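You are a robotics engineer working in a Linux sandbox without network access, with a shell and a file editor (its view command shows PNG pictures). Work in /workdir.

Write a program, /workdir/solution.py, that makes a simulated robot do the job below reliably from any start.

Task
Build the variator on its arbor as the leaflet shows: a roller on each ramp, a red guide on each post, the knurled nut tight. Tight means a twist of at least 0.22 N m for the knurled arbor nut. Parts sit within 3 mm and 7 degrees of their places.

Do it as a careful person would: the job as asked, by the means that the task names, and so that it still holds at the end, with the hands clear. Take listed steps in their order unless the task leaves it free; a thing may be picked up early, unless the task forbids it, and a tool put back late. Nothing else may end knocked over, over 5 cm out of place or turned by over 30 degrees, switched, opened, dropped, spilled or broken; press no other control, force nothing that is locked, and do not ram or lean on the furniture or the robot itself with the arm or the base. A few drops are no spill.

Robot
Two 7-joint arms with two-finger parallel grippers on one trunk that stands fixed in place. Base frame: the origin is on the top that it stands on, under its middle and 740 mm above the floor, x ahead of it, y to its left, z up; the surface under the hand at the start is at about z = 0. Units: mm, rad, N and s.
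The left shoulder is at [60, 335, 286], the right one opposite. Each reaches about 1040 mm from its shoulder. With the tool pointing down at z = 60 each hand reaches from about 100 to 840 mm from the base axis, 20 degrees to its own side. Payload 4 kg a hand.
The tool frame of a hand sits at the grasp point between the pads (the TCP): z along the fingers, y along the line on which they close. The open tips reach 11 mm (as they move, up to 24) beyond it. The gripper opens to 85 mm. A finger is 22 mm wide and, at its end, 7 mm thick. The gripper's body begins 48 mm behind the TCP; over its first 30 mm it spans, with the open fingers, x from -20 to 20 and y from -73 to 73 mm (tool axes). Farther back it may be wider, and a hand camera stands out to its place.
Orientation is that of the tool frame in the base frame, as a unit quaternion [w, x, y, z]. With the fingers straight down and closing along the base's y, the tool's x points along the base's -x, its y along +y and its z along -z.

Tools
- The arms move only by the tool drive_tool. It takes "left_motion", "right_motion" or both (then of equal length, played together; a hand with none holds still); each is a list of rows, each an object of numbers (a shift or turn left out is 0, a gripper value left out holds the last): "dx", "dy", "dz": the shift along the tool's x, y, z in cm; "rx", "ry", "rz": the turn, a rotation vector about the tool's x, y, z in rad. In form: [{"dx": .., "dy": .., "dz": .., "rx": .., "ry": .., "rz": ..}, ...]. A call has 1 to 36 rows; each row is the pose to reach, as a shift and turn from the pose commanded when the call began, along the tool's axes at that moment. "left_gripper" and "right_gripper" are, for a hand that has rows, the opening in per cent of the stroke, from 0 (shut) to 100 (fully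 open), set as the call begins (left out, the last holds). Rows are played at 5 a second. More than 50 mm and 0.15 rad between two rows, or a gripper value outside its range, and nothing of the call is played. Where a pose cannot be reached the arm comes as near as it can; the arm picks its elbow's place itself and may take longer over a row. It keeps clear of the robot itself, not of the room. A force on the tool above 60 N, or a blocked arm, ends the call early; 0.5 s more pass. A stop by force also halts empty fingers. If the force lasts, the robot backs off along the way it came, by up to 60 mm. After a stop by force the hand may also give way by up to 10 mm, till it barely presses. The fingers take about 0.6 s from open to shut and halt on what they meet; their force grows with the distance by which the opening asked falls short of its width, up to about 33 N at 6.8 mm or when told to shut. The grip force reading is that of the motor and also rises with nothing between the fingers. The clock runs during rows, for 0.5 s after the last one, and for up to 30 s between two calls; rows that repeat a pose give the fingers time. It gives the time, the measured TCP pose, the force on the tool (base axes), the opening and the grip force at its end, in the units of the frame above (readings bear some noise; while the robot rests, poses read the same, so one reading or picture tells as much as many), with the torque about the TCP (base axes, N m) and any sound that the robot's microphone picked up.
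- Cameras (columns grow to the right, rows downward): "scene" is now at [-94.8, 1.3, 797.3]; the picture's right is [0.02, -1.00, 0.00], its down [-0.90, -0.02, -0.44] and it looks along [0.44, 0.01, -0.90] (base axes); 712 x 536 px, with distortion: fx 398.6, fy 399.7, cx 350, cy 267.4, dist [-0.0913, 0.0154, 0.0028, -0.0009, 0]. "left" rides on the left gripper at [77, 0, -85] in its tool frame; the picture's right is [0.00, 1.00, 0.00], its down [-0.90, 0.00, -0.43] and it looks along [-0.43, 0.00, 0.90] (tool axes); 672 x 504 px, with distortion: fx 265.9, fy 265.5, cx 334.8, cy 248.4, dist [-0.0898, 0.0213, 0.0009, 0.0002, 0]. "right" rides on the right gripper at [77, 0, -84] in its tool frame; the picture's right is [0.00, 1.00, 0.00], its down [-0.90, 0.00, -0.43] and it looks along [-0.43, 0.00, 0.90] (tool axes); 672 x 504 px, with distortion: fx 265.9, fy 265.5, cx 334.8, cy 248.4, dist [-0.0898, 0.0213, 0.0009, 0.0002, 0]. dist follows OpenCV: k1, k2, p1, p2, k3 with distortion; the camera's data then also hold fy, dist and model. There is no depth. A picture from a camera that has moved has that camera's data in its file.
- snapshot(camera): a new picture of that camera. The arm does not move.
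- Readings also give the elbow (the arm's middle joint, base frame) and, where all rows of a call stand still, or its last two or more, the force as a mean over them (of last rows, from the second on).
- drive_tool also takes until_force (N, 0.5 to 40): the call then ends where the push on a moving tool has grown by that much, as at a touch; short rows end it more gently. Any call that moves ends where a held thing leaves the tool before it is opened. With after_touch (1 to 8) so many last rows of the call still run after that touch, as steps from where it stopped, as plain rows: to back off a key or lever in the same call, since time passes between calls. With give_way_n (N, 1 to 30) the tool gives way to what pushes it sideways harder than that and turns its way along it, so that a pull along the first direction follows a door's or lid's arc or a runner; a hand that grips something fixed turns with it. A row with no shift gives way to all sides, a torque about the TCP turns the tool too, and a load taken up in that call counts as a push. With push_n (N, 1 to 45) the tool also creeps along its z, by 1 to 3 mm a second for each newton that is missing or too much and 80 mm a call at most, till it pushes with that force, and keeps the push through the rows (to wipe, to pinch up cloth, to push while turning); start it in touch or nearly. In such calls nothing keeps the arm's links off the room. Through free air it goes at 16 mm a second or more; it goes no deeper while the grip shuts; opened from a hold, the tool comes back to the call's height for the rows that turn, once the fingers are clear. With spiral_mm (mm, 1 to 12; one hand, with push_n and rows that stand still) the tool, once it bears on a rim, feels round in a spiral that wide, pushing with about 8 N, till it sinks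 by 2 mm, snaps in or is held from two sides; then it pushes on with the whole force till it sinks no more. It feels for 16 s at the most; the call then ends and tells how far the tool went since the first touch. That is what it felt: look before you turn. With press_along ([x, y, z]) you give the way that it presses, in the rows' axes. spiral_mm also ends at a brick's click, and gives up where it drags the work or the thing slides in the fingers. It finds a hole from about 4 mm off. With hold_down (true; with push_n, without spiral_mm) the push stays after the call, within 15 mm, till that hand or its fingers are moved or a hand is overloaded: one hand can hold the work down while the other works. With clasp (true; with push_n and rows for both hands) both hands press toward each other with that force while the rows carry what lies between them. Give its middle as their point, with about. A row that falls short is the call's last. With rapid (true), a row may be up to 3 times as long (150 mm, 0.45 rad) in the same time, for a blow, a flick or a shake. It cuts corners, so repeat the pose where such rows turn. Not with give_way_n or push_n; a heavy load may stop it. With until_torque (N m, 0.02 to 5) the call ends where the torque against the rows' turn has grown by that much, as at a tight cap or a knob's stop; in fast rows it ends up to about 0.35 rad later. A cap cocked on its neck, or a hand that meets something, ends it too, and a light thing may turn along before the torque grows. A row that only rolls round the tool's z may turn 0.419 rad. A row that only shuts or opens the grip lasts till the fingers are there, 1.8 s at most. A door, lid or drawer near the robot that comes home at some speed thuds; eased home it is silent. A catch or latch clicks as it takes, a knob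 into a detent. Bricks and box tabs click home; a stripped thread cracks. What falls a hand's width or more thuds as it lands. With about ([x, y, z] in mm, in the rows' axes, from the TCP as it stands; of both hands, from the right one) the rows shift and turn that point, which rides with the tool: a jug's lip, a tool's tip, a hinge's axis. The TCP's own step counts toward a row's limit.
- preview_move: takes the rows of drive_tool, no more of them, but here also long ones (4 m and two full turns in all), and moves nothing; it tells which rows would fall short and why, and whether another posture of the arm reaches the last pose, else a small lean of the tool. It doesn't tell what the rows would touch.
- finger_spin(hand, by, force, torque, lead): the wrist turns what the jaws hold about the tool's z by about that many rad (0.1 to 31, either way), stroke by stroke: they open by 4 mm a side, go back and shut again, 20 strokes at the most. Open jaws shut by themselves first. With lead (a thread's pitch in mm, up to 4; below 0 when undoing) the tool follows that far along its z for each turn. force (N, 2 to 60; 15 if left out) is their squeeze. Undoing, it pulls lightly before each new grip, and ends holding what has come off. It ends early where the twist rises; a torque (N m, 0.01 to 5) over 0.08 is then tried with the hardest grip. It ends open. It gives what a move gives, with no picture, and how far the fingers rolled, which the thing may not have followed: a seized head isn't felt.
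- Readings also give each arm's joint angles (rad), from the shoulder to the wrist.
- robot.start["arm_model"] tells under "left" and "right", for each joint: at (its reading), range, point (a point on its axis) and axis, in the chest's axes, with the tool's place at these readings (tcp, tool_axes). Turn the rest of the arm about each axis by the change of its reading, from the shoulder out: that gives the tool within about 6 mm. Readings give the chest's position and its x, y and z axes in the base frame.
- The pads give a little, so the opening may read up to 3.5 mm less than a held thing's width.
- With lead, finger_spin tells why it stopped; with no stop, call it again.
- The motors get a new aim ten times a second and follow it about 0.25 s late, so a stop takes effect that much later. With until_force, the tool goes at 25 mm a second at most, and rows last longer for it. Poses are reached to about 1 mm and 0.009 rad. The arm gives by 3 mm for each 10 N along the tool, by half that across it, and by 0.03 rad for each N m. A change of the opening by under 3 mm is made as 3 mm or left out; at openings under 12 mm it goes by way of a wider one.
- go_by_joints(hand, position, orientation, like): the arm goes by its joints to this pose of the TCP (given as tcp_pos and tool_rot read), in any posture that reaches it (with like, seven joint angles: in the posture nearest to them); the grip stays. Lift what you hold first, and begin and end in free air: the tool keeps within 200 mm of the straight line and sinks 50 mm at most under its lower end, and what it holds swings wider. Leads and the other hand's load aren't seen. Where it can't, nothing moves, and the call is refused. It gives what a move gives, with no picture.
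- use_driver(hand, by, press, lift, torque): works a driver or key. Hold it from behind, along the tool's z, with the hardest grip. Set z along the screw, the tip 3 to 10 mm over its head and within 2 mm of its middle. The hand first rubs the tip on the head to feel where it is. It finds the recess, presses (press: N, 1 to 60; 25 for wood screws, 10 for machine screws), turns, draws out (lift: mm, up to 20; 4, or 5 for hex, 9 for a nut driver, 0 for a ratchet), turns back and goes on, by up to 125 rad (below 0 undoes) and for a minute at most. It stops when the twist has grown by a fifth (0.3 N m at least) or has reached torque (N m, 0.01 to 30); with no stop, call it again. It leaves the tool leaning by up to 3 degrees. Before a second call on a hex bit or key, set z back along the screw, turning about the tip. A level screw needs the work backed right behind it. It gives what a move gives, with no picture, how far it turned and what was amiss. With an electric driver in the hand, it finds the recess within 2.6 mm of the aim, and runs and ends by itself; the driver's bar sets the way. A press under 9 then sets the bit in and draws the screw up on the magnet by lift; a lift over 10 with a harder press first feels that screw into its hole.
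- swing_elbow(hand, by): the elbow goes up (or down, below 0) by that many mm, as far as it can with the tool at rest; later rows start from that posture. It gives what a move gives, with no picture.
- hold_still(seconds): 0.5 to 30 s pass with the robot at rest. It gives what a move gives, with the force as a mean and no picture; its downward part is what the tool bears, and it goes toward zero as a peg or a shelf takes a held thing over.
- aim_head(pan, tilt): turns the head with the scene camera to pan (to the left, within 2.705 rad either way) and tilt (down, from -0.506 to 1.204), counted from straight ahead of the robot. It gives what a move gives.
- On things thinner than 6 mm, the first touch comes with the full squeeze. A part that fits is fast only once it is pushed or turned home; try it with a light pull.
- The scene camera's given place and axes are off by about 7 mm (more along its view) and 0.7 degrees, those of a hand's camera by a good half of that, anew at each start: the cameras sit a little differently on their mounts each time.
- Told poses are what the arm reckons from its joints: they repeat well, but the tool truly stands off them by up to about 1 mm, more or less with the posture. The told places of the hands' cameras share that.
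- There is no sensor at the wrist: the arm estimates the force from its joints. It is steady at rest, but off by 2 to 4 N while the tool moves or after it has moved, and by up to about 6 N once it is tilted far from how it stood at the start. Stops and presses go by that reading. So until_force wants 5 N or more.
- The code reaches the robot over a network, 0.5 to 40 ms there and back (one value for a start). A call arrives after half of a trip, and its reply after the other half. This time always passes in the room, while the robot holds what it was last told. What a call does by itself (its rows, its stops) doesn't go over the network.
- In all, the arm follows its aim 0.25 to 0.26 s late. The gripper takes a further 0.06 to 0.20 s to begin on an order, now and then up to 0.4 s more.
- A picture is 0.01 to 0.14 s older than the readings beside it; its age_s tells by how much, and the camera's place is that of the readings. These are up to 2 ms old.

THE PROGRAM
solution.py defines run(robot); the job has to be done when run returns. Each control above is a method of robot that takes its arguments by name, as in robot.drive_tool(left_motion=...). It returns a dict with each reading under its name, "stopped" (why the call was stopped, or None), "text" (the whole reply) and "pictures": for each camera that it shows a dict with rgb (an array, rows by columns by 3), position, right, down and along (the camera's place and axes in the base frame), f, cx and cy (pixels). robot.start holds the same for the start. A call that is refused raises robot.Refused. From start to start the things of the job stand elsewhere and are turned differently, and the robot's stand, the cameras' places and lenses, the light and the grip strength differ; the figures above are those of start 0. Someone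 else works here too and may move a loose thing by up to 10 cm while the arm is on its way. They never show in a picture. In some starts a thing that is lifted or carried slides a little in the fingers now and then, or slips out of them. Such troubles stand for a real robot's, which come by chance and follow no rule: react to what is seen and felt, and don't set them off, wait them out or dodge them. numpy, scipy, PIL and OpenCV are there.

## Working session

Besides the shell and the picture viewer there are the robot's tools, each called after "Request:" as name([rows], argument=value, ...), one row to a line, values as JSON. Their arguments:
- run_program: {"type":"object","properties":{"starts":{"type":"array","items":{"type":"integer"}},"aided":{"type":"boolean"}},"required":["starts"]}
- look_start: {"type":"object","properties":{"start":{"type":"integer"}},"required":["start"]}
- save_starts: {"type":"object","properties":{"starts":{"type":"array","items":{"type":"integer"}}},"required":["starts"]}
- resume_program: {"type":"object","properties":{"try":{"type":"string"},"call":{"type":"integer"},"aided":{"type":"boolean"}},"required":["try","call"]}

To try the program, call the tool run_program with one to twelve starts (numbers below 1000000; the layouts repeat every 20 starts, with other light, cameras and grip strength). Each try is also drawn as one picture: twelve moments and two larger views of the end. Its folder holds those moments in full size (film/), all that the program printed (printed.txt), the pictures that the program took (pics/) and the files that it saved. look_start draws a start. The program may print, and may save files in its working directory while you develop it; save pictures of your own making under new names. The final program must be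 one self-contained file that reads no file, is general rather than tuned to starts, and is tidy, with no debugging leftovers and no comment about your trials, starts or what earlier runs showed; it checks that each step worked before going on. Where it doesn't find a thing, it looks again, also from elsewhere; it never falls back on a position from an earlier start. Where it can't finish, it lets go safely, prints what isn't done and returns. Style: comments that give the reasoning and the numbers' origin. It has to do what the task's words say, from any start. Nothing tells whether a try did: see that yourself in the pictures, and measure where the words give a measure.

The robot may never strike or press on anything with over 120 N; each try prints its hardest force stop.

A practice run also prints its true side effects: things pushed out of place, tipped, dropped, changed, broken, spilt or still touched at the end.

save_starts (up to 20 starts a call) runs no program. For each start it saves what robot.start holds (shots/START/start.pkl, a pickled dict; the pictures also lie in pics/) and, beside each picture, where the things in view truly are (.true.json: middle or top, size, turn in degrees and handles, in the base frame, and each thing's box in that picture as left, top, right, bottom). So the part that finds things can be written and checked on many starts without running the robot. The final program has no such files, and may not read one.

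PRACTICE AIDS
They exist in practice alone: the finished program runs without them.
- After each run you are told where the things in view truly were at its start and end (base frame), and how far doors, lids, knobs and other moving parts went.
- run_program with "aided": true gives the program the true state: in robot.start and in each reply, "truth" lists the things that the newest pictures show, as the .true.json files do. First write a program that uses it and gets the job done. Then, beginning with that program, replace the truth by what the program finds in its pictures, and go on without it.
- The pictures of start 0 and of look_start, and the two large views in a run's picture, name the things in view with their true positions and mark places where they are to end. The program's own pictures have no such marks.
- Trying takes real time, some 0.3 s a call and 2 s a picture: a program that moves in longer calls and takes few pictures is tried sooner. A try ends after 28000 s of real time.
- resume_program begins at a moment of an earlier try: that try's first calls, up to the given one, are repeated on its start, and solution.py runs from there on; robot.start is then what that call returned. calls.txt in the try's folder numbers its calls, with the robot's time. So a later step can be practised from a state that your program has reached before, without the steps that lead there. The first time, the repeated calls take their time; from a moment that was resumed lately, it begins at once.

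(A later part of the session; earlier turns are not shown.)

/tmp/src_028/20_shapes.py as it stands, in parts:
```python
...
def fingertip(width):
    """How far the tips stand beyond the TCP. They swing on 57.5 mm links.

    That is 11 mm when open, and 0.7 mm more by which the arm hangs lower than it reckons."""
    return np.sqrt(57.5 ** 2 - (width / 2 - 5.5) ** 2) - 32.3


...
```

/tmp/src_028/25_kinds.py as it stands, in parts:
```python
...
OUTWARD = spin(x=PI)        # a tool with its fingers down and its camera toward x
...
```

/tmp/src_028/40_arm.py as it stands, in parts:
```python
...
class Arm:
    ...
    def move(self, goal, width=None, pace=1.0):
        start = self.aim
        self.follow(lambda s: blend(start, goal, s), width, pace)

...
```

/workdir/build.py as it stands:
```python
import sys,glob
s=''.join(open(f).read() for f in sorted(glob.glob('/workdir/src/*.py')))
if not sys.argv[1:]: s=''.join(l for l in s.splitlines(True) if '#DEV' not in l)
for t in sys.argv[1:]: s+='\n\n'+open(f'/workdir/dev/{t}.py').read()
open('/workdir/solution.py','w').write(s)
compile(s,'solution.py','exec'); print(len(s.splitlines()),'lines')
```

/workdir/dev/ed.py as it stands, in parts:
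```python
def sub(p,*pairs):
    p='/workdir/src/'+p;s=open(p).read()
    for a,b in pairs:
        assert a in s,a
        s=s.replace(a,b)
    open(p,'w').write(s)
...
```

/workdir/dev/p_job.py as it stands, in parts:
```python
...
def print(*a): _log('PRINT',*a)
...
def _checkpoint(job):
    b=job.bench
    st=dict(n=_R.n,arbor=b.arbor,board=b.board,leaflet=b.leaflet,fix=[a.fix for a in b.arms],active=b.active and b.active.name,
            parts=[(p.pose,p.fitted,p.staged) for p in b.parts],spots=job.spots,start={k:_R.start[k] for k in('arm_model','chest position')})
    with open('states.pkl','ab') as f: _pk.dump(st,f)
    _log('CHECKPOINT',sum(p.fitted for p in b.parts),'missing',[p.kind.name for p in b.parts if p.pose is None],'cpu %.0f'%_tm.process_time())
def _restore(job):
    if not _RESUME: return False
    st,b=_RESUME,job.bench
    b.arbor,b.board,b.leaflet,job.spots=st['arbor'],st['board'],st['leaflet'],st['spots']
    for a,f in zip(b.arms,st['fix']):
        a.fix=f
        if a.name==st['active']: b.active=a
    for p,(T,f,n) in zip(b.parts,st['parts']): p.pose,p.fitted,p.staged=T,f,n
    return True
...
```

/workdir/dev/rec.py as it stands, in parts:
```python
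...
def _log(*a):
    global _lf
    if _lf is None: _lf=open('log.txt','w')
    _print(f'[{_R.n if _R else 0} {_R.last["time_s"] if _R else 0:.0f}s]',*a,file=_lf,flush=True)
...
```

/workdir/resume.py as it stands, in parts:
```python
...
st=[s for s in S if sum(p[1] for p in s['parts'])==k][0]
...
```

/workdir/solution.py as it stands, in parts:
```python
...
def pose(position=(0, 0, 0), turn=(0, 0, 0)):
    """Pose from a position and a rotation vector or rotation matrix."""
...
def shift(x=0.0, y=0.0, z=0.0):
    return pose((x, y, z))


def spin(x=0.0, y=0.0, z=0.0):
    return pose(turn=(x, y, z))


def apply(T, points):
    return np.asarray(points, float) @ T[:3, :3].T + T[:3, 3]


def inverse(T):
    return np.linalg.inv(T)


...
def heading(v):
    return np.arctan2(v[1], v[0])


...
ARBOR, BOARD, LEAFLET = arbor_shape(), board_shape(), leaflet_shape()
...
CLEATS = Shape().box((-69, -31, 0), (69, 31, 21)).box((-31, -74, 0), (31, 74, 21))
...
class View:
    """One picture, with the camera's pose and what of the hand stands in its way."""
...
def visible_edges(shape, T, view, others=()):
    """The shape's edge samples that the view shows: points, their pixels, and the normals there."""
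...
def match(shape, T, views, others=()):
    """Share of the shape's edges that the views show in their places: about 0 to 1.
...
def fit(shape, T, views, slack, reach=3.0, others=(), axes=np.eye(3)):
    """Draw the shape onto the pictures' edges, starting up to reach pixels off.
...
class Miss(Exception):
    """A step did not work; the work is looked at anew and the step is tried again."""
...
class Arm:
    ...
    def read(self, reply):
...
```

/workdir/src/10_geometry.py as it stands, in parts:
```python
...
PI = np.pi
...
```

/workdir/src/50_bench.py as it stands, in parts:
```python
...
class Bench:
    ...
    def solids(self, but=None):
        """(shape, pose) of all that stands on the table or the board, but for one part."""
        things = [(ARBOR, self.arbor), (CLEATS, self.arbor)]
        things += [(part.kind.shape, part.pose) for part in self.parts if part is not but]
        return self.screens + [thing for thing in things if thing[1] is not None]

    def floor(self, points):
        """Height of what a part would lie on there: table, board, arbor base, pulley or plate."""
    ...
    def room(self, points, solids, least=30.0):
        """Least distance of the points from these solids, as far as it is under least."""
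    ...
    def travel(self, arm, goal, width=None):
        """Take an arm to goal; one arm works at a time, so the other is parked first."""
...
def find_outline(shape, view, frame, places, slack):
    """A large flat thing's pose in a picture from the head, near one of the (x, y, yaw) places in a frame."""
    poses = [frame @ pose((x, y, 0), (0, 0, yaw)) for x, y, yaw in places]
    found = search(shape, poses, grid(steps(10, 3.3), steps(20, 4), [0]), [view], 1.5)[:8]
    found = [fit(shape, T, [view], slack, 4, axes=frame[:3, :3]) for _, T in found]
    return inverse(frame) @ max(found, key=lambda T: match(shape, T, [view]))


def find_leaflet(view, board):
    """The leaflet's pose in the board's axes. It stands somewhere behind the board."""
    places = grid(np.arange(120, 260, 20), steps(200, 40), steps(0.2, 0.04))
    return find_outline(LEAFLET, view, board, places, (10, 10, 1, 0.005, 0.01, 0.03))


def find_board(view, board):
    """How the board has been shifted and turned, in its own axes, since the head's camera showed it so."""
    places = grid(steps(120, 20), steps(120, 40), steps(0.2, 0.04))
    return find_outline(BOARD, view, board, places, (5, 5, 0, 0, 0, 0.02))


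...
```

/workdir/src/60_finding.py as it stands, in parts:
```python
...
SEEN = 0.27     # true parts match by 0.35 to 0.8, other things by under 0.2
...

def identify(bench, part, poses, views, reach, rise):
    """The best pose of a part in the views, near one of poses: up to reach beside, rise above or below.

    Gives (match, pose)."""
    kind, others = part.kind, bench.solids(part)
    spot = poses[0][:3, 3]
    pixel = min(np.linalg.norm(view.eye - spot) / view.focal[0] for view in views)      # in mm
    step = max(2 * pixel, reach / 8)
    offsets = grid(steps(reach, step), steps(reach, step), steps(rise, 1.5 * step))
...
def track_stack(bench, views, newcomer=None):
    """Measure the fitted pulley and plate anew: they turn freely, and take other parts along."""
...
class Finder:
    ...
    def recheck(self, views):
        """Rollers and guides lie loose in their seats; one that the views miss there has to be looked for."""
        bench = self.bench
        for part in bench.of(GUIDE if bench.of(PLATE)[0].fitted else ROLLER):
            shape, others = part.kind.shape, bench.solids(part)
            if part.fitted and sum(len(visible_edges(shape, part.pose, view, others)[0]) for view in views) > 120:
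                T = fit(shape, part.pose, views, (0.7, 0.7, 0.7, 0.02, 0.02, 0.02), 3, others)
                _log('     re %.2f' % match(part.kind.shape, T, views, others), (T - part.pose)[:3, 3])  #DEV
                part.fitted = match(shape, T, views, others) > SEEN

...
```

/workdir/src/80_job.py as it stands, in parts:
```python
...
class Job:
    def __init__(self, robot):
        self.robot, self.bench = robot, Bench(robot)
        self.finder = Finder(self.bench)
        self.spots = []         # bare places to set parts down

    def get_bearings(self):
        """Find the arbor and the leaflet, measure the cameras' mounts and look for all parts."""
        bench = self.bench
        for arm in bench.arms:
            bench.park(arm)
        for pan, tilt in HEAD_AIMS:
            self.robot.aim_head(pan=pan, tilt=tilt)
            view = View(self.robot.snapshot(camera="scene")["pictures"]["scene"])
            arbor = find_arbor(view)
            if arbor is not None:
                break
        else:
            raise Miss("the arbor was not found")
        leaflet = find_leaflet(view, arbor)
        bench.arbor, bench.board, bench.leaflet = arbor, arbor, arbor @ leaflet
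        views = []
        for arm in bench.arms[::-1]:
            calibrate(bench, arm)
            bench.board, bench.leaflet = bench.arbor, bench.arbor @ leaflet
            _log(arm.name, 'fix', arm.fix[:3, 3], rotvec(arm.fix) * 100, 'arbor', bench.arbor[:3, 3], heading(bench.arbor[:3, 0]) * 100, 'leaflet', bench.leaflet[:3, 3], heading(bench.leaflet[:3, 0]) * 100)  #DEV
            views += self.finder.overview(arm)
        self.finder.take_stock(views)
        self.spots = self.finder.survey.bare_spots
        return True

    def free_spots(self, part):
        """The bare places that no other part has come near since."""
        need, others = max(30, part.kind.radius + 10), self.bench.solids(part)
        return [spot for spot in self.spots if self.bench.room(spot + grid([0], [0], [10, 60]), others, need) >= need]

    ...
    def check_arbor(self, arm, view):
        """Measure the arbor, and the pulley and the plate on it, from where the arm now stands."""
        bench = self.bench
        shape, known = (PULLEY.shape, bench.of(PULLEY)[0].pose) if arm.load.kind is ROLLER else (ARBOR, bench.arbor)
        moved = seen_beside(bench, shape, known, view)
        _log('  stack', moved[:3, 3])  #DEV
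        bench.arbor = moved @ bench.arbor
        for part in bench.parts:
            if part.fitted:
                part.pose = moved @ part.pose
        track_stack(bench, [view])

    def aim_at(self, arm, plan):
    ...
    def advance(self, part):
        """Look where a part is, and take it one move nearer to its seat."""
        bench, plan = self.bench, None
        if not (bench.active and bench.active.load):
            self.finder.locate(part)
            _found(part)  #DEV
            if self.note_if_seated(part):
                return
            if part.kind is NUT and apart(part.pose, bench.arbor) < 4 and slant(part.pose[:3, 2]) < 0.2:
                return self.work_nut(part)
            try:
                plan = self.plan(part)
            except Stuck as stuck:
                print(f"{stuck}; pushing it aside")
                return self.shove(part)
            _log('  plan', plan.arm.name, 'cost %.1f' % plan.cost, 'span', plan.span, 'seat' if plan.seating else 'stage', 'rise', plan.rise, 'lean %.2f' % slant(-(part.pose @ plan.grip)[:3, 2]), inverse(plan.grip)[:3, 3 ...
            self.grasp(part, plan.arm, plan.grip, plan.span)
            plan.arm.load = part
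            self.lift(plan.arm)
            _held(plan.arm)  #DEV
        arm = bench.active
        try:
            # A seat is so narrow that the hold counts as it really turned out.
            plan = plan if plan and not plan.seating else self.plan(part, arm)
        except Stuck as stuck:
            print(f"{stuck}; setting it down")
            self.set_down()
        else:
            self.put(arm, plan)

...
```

```bash
cd /workdir; python - <<'EOF'
exec(open('/workdir/dev/ed.py').read())
sub('50_bench.py',
("""    return find_outline(BOARD, view, board, places, (5, 5, 0, 0, 0, 0.02))
""","""    change = find_outline(BOARD, view, board, places, (5, 5, 0, 0, 0, 0.02))
    return shift(*change[:2, 3]) @ spin(z=heading(change[:3, 0]))
"""))
sub('60_finding.py',
("""def identify(bench, part""",'''def in_plain_view(shape, T, views, others):
    """Whether the views take in enough of a thing's edges to tell if it is at this pose."""
    return sum(len(visible_edges(shape, T, view, others)[0]) for view in views) > 120


def identify(bench, part'''),
("""            if part.fitted and sum(len(visible_edges(shape, part.pose, view, others)[0]) for view in views) > 120:
""","""            if part.fitted and in_plain_view(shape, part.pose, views, others):
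"""))
sub('80_job.py',
("""        self.spots = []         # bare places to set parts down
""",'''        self.spots = []         # bare places to set parts down
        self.ruler = None       # the board's pose as the head's camera shows it

    def head_view(self):
        return View(self.robot.snapshot(camera="scene")["pictures"]["scene"])
'''),
("""            view = View(self.robot.snapshot(camera="scene")["pictures"]["scene"])
""","""            view = self.head_view()
"""),
("""        leaflet = find_leaflet(view, arbor)
""","""        # That camera's told pose is rough, so the board's outline serves as its ruler.
        self.ruler = fit(BOARD, arbor, [view], (3, 3, 15, 0.01, 0.01, 0.02), 6)
        leaflet = find_leaflet(view, self.ruler)
"""),
("""    def free_spots(self, part):""",'''    def follow_board(self):
        """The board stands loose on the table. If it has been shifted, all that is on it has gone along."""
        bench, view = self.bench, self.head_view()
        # An arm may hide much of the outline, so only a good match elsewhere counts.
        if match(BOARD, self.ruler, [view]) > 0.4:
            return
        change = find_board(view, self.ruler)
        if match(BOARD, self.ruler @ change, [view]) < 0.55:
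            return
        print("The board has been shifted.")
        moved = bench.board @ change @ inverse(bench.board)
        for part in bench.parts:
            if part.pose is not None and bench.floor(part.pose[None, :3, 3])[0] > 0:
                part.pose = moved @ part.pose
        self.ruler, bench.board, bench.arbor = self.ruler @ change, moved @ bench.board, moved @ bench.arbor
        self.spots = [apply(moved, spot) if spot[2] else spot for spot in self.spots
                      if spot[2] or bench.room(spot[None], [(BOARD, bench.board)]) >= 30]

    def free_spots(self, part):'''),
("""        _log('  stack', moved[:3, 3])  #DEV
""","""        _log('  stack', moved[:3, 3])  #DEV
        arbor, others = moved @ bench.arbor, [thing for thing in bench.solids() if thing[0] not in (ARBOR, CLEATS)]
        if in_plain_view(ARBOR, arbor, [view], others) and match(ARBOR, arbor, [view], others) < 1.3 * SEEN:
            raise Miss("the arbor is not where it was")
"""),
("""        bench.arbor = moved @ bench.arbor
        for part in bench.parts:
            if part.fitted:
                part.pose = moved @ part.pose
        track_stack(bench, [view])
""","""        bench.arbor = arbor
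        for part in bench.parts:
            if part.fitted:
                part.pose = moved @ part.pose
        track_stack(bench, [view])
"""),
("""        bench, plan = self.bench, None
        if not (bench.active""","""        bench, plan = self.bench, None
        self.follow_board()
        if not (bench.active"""))
s=open('/workdir/dev/rec.py').read()
s=s.replace("spots=job.spots,","spots=job.spots,ruler=job.ruler,").replace("    for a,f in zip(b.arms,st['fix']):","    job.ruler=st.get('ruler')\n    for a,f in zip(b.arms,st['fix']):")
open('/workdir/dev/rec.py','w').write(s)
EOF
cat dev/p_job.py; cat resume.py; python build.py; awk 'length>120{print FILENAME": "FNR": "length}' solution.py
```

```text
_run=run; _RESUME=None
def print(*a): _log('PRINT',*a)
def _near(kind,T):
    L=_R.truth.get('all') or []
    key={'roller':'weight'}.get(kind.name,kind.name.split()[-1]); c=apply(T,kind.middle)
    L=[x for x in L if key==x['name'].split()[-1]]
    if not L: return None,c
    return min(L,key=lambda x:np.linalg.norm(c-x['centre'])),c
def _truth(kind,T,axes=np.eye(3)):
    x,c=_near(kind,T)
    return f"true-est {(np.array(x['centre'])-c)@axes} tilt {x['tilt']} yaw {x['yaw']}" if x else ''
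def _held(arm):
    T=arm.tcp@inverse(arm.grip);t=_truth(arm.load.kind,T,arm.tcp[:3,:3])
    if t: _log('     held',t,'est tilt %.0f'%np.degrees(slant(T[:3,2])))
def _found(part):
    _log('FOUND',part.kind.name,part.pose[:3,3],'tilt %.0f yaw %.1f'%(np.degrees(slant(part.pose[:3,2])),np.degrees(heading(part.pose[:3,0]))),'m %.2f'%getattr(part,'match',0),_truth(part.kind,part.pose))
def _checkpoint(job):
    b=job.bench
    st=dict(n=_R.n,arbor=b.arbor,board=b.board,leaflet=b.leaflet,fix=[a.fix for a in b.arms],active=b.active and b.active.name,
            parts=[(p.pose,p.fitted,p.staged) for p in b.parts],spots=job.spots,start={k:_R.start[k] for k in('arm_model','chest position')})
    with open('states.pkl','ab') as f: _pk.dump(st,f)
    _log('CHECKPOINT',sum(p.fitted for p in b.parts),'missing',[p.kind.name for p in b.parts if p.pose is None],'cpu %.0f'%_tm.process_time())
def _restore(job):
    if not _RESUME: return False
    st,b=_RESUME,job.bench
    b.arbor,b.board,b.leaflet,job.spots=st['arbor'],st['board'],st['leaflet'],st['spots']
    for a,f in zip(b.arms,st['fix']):
        a.fix=f
        if a.name==st['active']: b.active=a
    for p,(T,f,n) in zip(b.parts,st['parts']): p.pose,p.fitted,p.staged=T,f,n
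    return True
def run(robot):
    global _R
    if _RESUME: robot.start={**_RESUME['start'],**robot.hold_still(seconds=0.5)}
    robot=_R=_Rec(robot); t=_tm.time()
    try: _run(robot)
    except Exception:
        _log(_tb.format_exc()); _print(_tb.format_exc()[-200:])
    _print('calls',_R.n,'real %.0f s cpu %.0f s'%(_tm.time()-t,_tm.process_time()))
def _after(job): pass
def _stop(job): return False
_gb=Job.get_bearings
Job.get_bearings=lambda self: _restore(self) or _gb(self)
# python resume.py RUN K [python statements on st]: builds solution.py to resume at the checkpoint with K parts fitted
import sys,pickle,os,base64,numpy as np
run,k=sys.argv[1],int(sys.argv[2]);S=[]
with open(f'runs/{run}/states.pkl','rb') as f:
    while True:
        try: S.append(pickle.load(f))
        except EOFError: break
st=[s for s in S if sum(p[1] for p in s['parts'])==k][0]
st.setdefault('start',{q:pickle.load(open(f'runs/{run}/rec.pkl','rb'))[2][q] for q in('arm_model','chest position')})
for c in sys.argv[3:]: exec(c)
os.system('python build.py rec p_job '+os.environ.get('TAIL',''))
open('solution.py','a').write('\nimport base64\n_RESUME=_pk.loads(base64.b64decode(%r))\n'%base64.b64encode(pickle.dumps(st)))
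print('checkpoint at call',st['n'])
2063 lines
```

```bash
cd /workdir; python - <<'EOF'
s=open('/workdir/dev/p_job.py').read()
s=s.replace("spots=job.spots,","spots=job.spots,ruler=job.ruler,").replace("    for a,f in zip(b.arms,st['fix']):","    job.ruler=st.get('ruler')\n    for a,f in zip(b.arms,st['fix']):")
open('/workdir/dev/p_job.py','w').write(s)
open('/workdir/dev/p_push.py','w').write('''
# development only: pushes the board without telling the model
_cp=_checkpoint; _pushed=set(); _skip=[0]
def _checkpoint(job):
    _cp(job); b=job.bench; k=sum(p.fitted for p in b.parts)
    if k in (1,5,11) and k not in _pushed:
        _pushed.add(k); side=-1 if k==5 else 1; arm=b.arms[side<0]
        T=b.board@pose((-10,side*372,0))@spin(z=PI)@spin(z=PI)@OUTWARD@shift(z=-fingertip(0)-3)
        try:
            b.travel(arm,shift(z=40)@T,0); arm.move(T,pace=0.2)
            arm.move(shift(y=-side*(65 if k<11 else 35))@T,pace=0.15); _log('PUSHED',arm.force)
            arm.move(shift(y=side*5)@arm.aim,pace=0.15); arm.move(shift(z=80)@arm.aim,pace=0.3)
        except Miss as m: _log('PUSH MISS',m); arm.move(shift(z=80)@arm.aim,pace=0.3)
        _skip[0]=int(k==5)
_fb=Job.follow_board
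def _follow(self):
    if _skip[0]: _skip[0]-=1; return
    _fb(self)
Job.follow_board=_follow
''')
EOF
python build.py rec p_job p_push
```

```text
2196 lines
```

Request:
run_program(starts=[202,210,213], aided=true)

```text
start 202: the program ran to its end; ended at 514 s after 399 calls; force stops 0; side effects: none; picture: runs/030_start202/film.png
truly, at the start (base frame, mm): brass spacer middle [265.0, 280.0, 23.0], turned -90.0 degrees; drive boss middle [179.0, 145.0, 12.0], turned 86.0 degrees; variator pulley middle [395.0, 330.0, 33.0], turned -90.0 degrees; roller weight middle [255.0, 10.0, 21.0], turned -90.0 degrees; roller weight middle [255.0, -45.0, 21.0], turned -90.0 degrees; roller weight middle [255.0, -100.0, 21.0], turned -90.0 degrees; roller weight middle [310.0, 10.0, 21.0], turned -90.0 degrees; roller weight middle [310.0, -45.0, 21.0], turned -90.0 degrees; roller weight middle [310.0, -100.0, 21.0], turned -90.0 degrees; ramp plate middle [415.0, -30.0, 26.0], turned -90.0 degrees; slide guide middle [283.0, -197.0, 21.0], turned -130.0 degrees; slide guide middle [341.0, -197.0, 21.0], turned 125.0 degrees; slide guide middle [489.0, -135.0, 21.0], turned 136.0 degrees; arbor washer middle [435.0, -135.0, 22.0], turned -90.0 degrees; knurled arbor nut middle [198.0, 415.0, 14.0], turned 25.0 degrees; variator leaflet middle [613.0, 101.0, 133.0], turned -91.0 degrees
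truly, at the end (base frame, mm): drive boss middle [361.0, 137.0, 74.0], turned 109.0 degrees; variator pulley middle [361.0, 137.0, 78.0], turned -92.0 degrees; roller weight middle [256.0, 8.0, 21.0], turned -90.0 degrees; roller weight middle [256.0, -47.0, 21.0], turned -90.0 degrees; roller weight middle [339.0, 125.0, 77.0], turned -152.0 degrees; roller weight middle [311.0, 7.0, 21.0], turned -90.0 degrees; roller weight middle [311.0, -47.0, 21.0], turned -90.0 degrees; roller weight middle [361.0, 112.0, 77.0], turned -93.0 degrees; ramp plate middle [416.0, -33.0, 26.0], turned -90.0 degrees; slide guide middle [283.0, -200.0, 21.0], turned -130.0 degrees; slide guide middle [341.0, -198.0, 21.0], turned 128.0 degrees; slide guide middle [489.0, -138.0, 21.0], turned 136.0 degrees; arbor washer middle [435.0, -138.0, 22.0], turned -90.0 degrees; knurled arbor nut middle [199.0, 420.0, 13.0], turned 36.0 degrees; variator arbor middle [361.0, 137.0, 63.0], turned -90.0 degrees; variator parts board middle [351.0, 137.0, 13.0], turned -90.0 degrees
^^^^^^^^^^^^^^^^^^^^^^^^^^^^^^^^^^^^^
  File "solution.py", line 799, in follow
    raise Miss(f"the {self.name} arm was held up: {stopped}")
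<run_path>.Miss: the right arm was held up: it fell short

calls 399 real 801 s cpu 394 s

start 210: the program ran to its end; ended at 188 s after 136 calls; force stops 0; side effects: none; picture: runs/030_start210/film.png
truly, at the start (base frame, mm): brass spacer middle [265.0, 230.0, 23.0], turned -90.0 degrees; drive boss middle [214.0, 210.0, 29.0], turned 36.0 degrees; variator pulley middle [395.0, 280.0, 33.0], turned -90.0 degrees; roller weight middle [255.0, -40.0, 21.0], turned -90.0 degrees; roller weight middle [255.0, -95.0, 21.0], turned -90.0 degrees; roller weight middle [255.0, -150.0, 21.0], turned -90.0 degrees; roller weight middle [310.0, -40.0, 21.0], turned -90.0 degrees; roller weight middle [310.0, -95.0, 21.0], turned -90.0 degrees; roller weight middle [310.0, -150.0, 21.0], turned -90.0 degrees; ramp plate middle [415.0, -80.0, 26.0], turned -90.0 degrees; slide guide middle [181.0, 14.0, 9.0], turned -38.0 degrees; slide guide middle [299.0, 0.0, 21.0], turned -143.0 degrees; slide guide middle [537.0, -217.0, 6.0], turned 31.0 degrees; arbor washer middle [435.0, -185.0, 22.0], turned -90.0 degrees; knurled arbor nut middle [179.0, 351.0, 8.0], turned 13.0 degrees; variator leaflet middle [609.0, 95.0, 133.0], turned -90.0 degrees
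truly, at the end (base frame, mm): brass spacer middle [362.0, 44.0, 55.0], turned -97.0 degrees; drive boss middle [216.0, 164.0, 29.0], turned 36.0 degrees; variator pulley middle [397.0, 234.0, 33.0], turned -90.0 degrees; roller weight middle [257.0, -86.0, 21.0], turned -90.0 degrees; roller weight middle [257.0, -141.0, 21.0], turned -90.0 degrees; roller weight middle [257.0, -196.0, 21.0], turned -90.0 degrees; roller weight middle [312.0, -86.0, 21.0], turned -90.0 degrees; roller weight middle [312.0, -141.0, 21.0], turned -90.0 degrees; roller weight middle [312.0, -196.0, 21.0], turned -90.0 degrees; ramp plate middle [417.0, -126.0, 26.0], turned -90.0 degrees; slide guide middle [181.0, 14.0, 9.0], turned -38.0 degrees; slide guide middle [301.0, -46.0, 21.0], turned -143.0 degrees; slide guide middle [537.0, -217.0, 6.0], turned 31.0 degrees; arbor washer middle [437.0, -231.0, 22.0], turned -90.0 degrees; knurled arbor nut middle [179.0, 351.0, 8.0], turned 13.0 degrees; variator arbor middle [362.0, 44.0, 63.0], turned -90.0 degrees
^^^^^^^^^^^^^^^^^^^^^^^^^^^^^^^^^^^^^^
  File "solution.py", line 799, in follow
    raise Miss(f"the {self.name} arm was held up: {stopped}")
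<run_path>.Miss: the left arm was held up: it fell short

calls 136 real 225 s cpu 70 s

start 213: the program ran to its end; ended at 193 s after 138 calls; force stops 0; side effects: none; picture: runs/030_start213/film.png
truly, at the start (base frame, mm): brass spacer middle [215.0, 230.0, 23.0], turned -90.0 degrees; drive boss middle [114.0, 112.0, 17.0], turned 123.0 degrees; variator pulley middle [345.0, 280.0, 33.0], turned -90.0 degrees; roller weight middle [205.0, -40.0, 21.0], turned -90.0 degrees; roller weight middle [205.0, -95.0, 21.0], turned -90.0 degrees; roller weight middle [205.0, -150.0, 21.0], turned -90.0 degrees; roller weight middle [260.0, -40.0, 21.0], turned -90.0 degrees; roller weight middle [260.0, -95.0, 21.0], turned -90.0 degrees; roller weight middle [260.0, -150.0, 21.0], turned -90.0 degrees; ramp plate middle [365.0, -80.0, 26.0], turned -90.0 degrees; slide guide middle [118.0, -45.0, 9.0], turned -36.0 degrees; slide guide middle [252.0, -274.0, 9.0], turned 110.0 degrees; slide guide middle [402.0, -236.0, 21.0], turned 149.0 degrees; arbor washer middle [385.0, -185.0, 22.0], turned -90.0 degrees; knurled arbor nut middle [172.0, 146.0, 20.0], turned -60.0 degrees; variator leaflet middle [554.0, 33.0, 133.0], turned -91.0 degrees
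truly, at the end (base frame, mm): brass spacer middle [311.0, 46.0, 55.0], turned -106.0 degrees; drive boss middle [114.0, 112.0, 17.0], turned 123.0 degrees; variator pulley middle [346.0, 236.0, 33.0], turned -90.0 degrees; roller weight middle [206.0, -85.0, 21.0], turned -90.0 degrees; roller weight middle [206.0, -140.0, 21.0], turned -90.0 degrees; roller weight middle [206.0, -195.0, 21.0], turned -90.0 degrees; roller weight middle [261.0, -85.0, 21.0], turned -90.0 degrees; roller weight middle [261.0, -140.0, 21.0], turned -90.0 degrees; roller weight middle [261.0, -195.0, 21.0], turned -90.0 degrees; ramp plate middle [366.0, -124.0, 26.0], turned -90.0 degrees; slide guide middle [118.0, -45.0, 9.0], turned -36.0 degrees; slide guide middle [253.0, -311.0, 9.0], turned 90.0 degrees; slide guide middle [403.0, -280.0, 21.0], turned 149.0 degrees; arbor washer middle [386.0, -230.0, 22.0], turned -90.0 degrees; knurled arbor nut middle [173.0, 101.0, 20.0], turned -60.0 degrees; variator arbor middle [311.0, 46.0, 63.0], turned -90.0 degrees
^^^^^^^^^^^^^^^^^^^^^^^^^^^^^^^^^^^^^^
  File "solution.py", line 799, in follow
    raise Miss(f"the {self.name} arm was held up: {stopped}")
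<run_path>.Miss: the left arm was held up: it fell short

calls 138 real 242 s cpu 71 s
```

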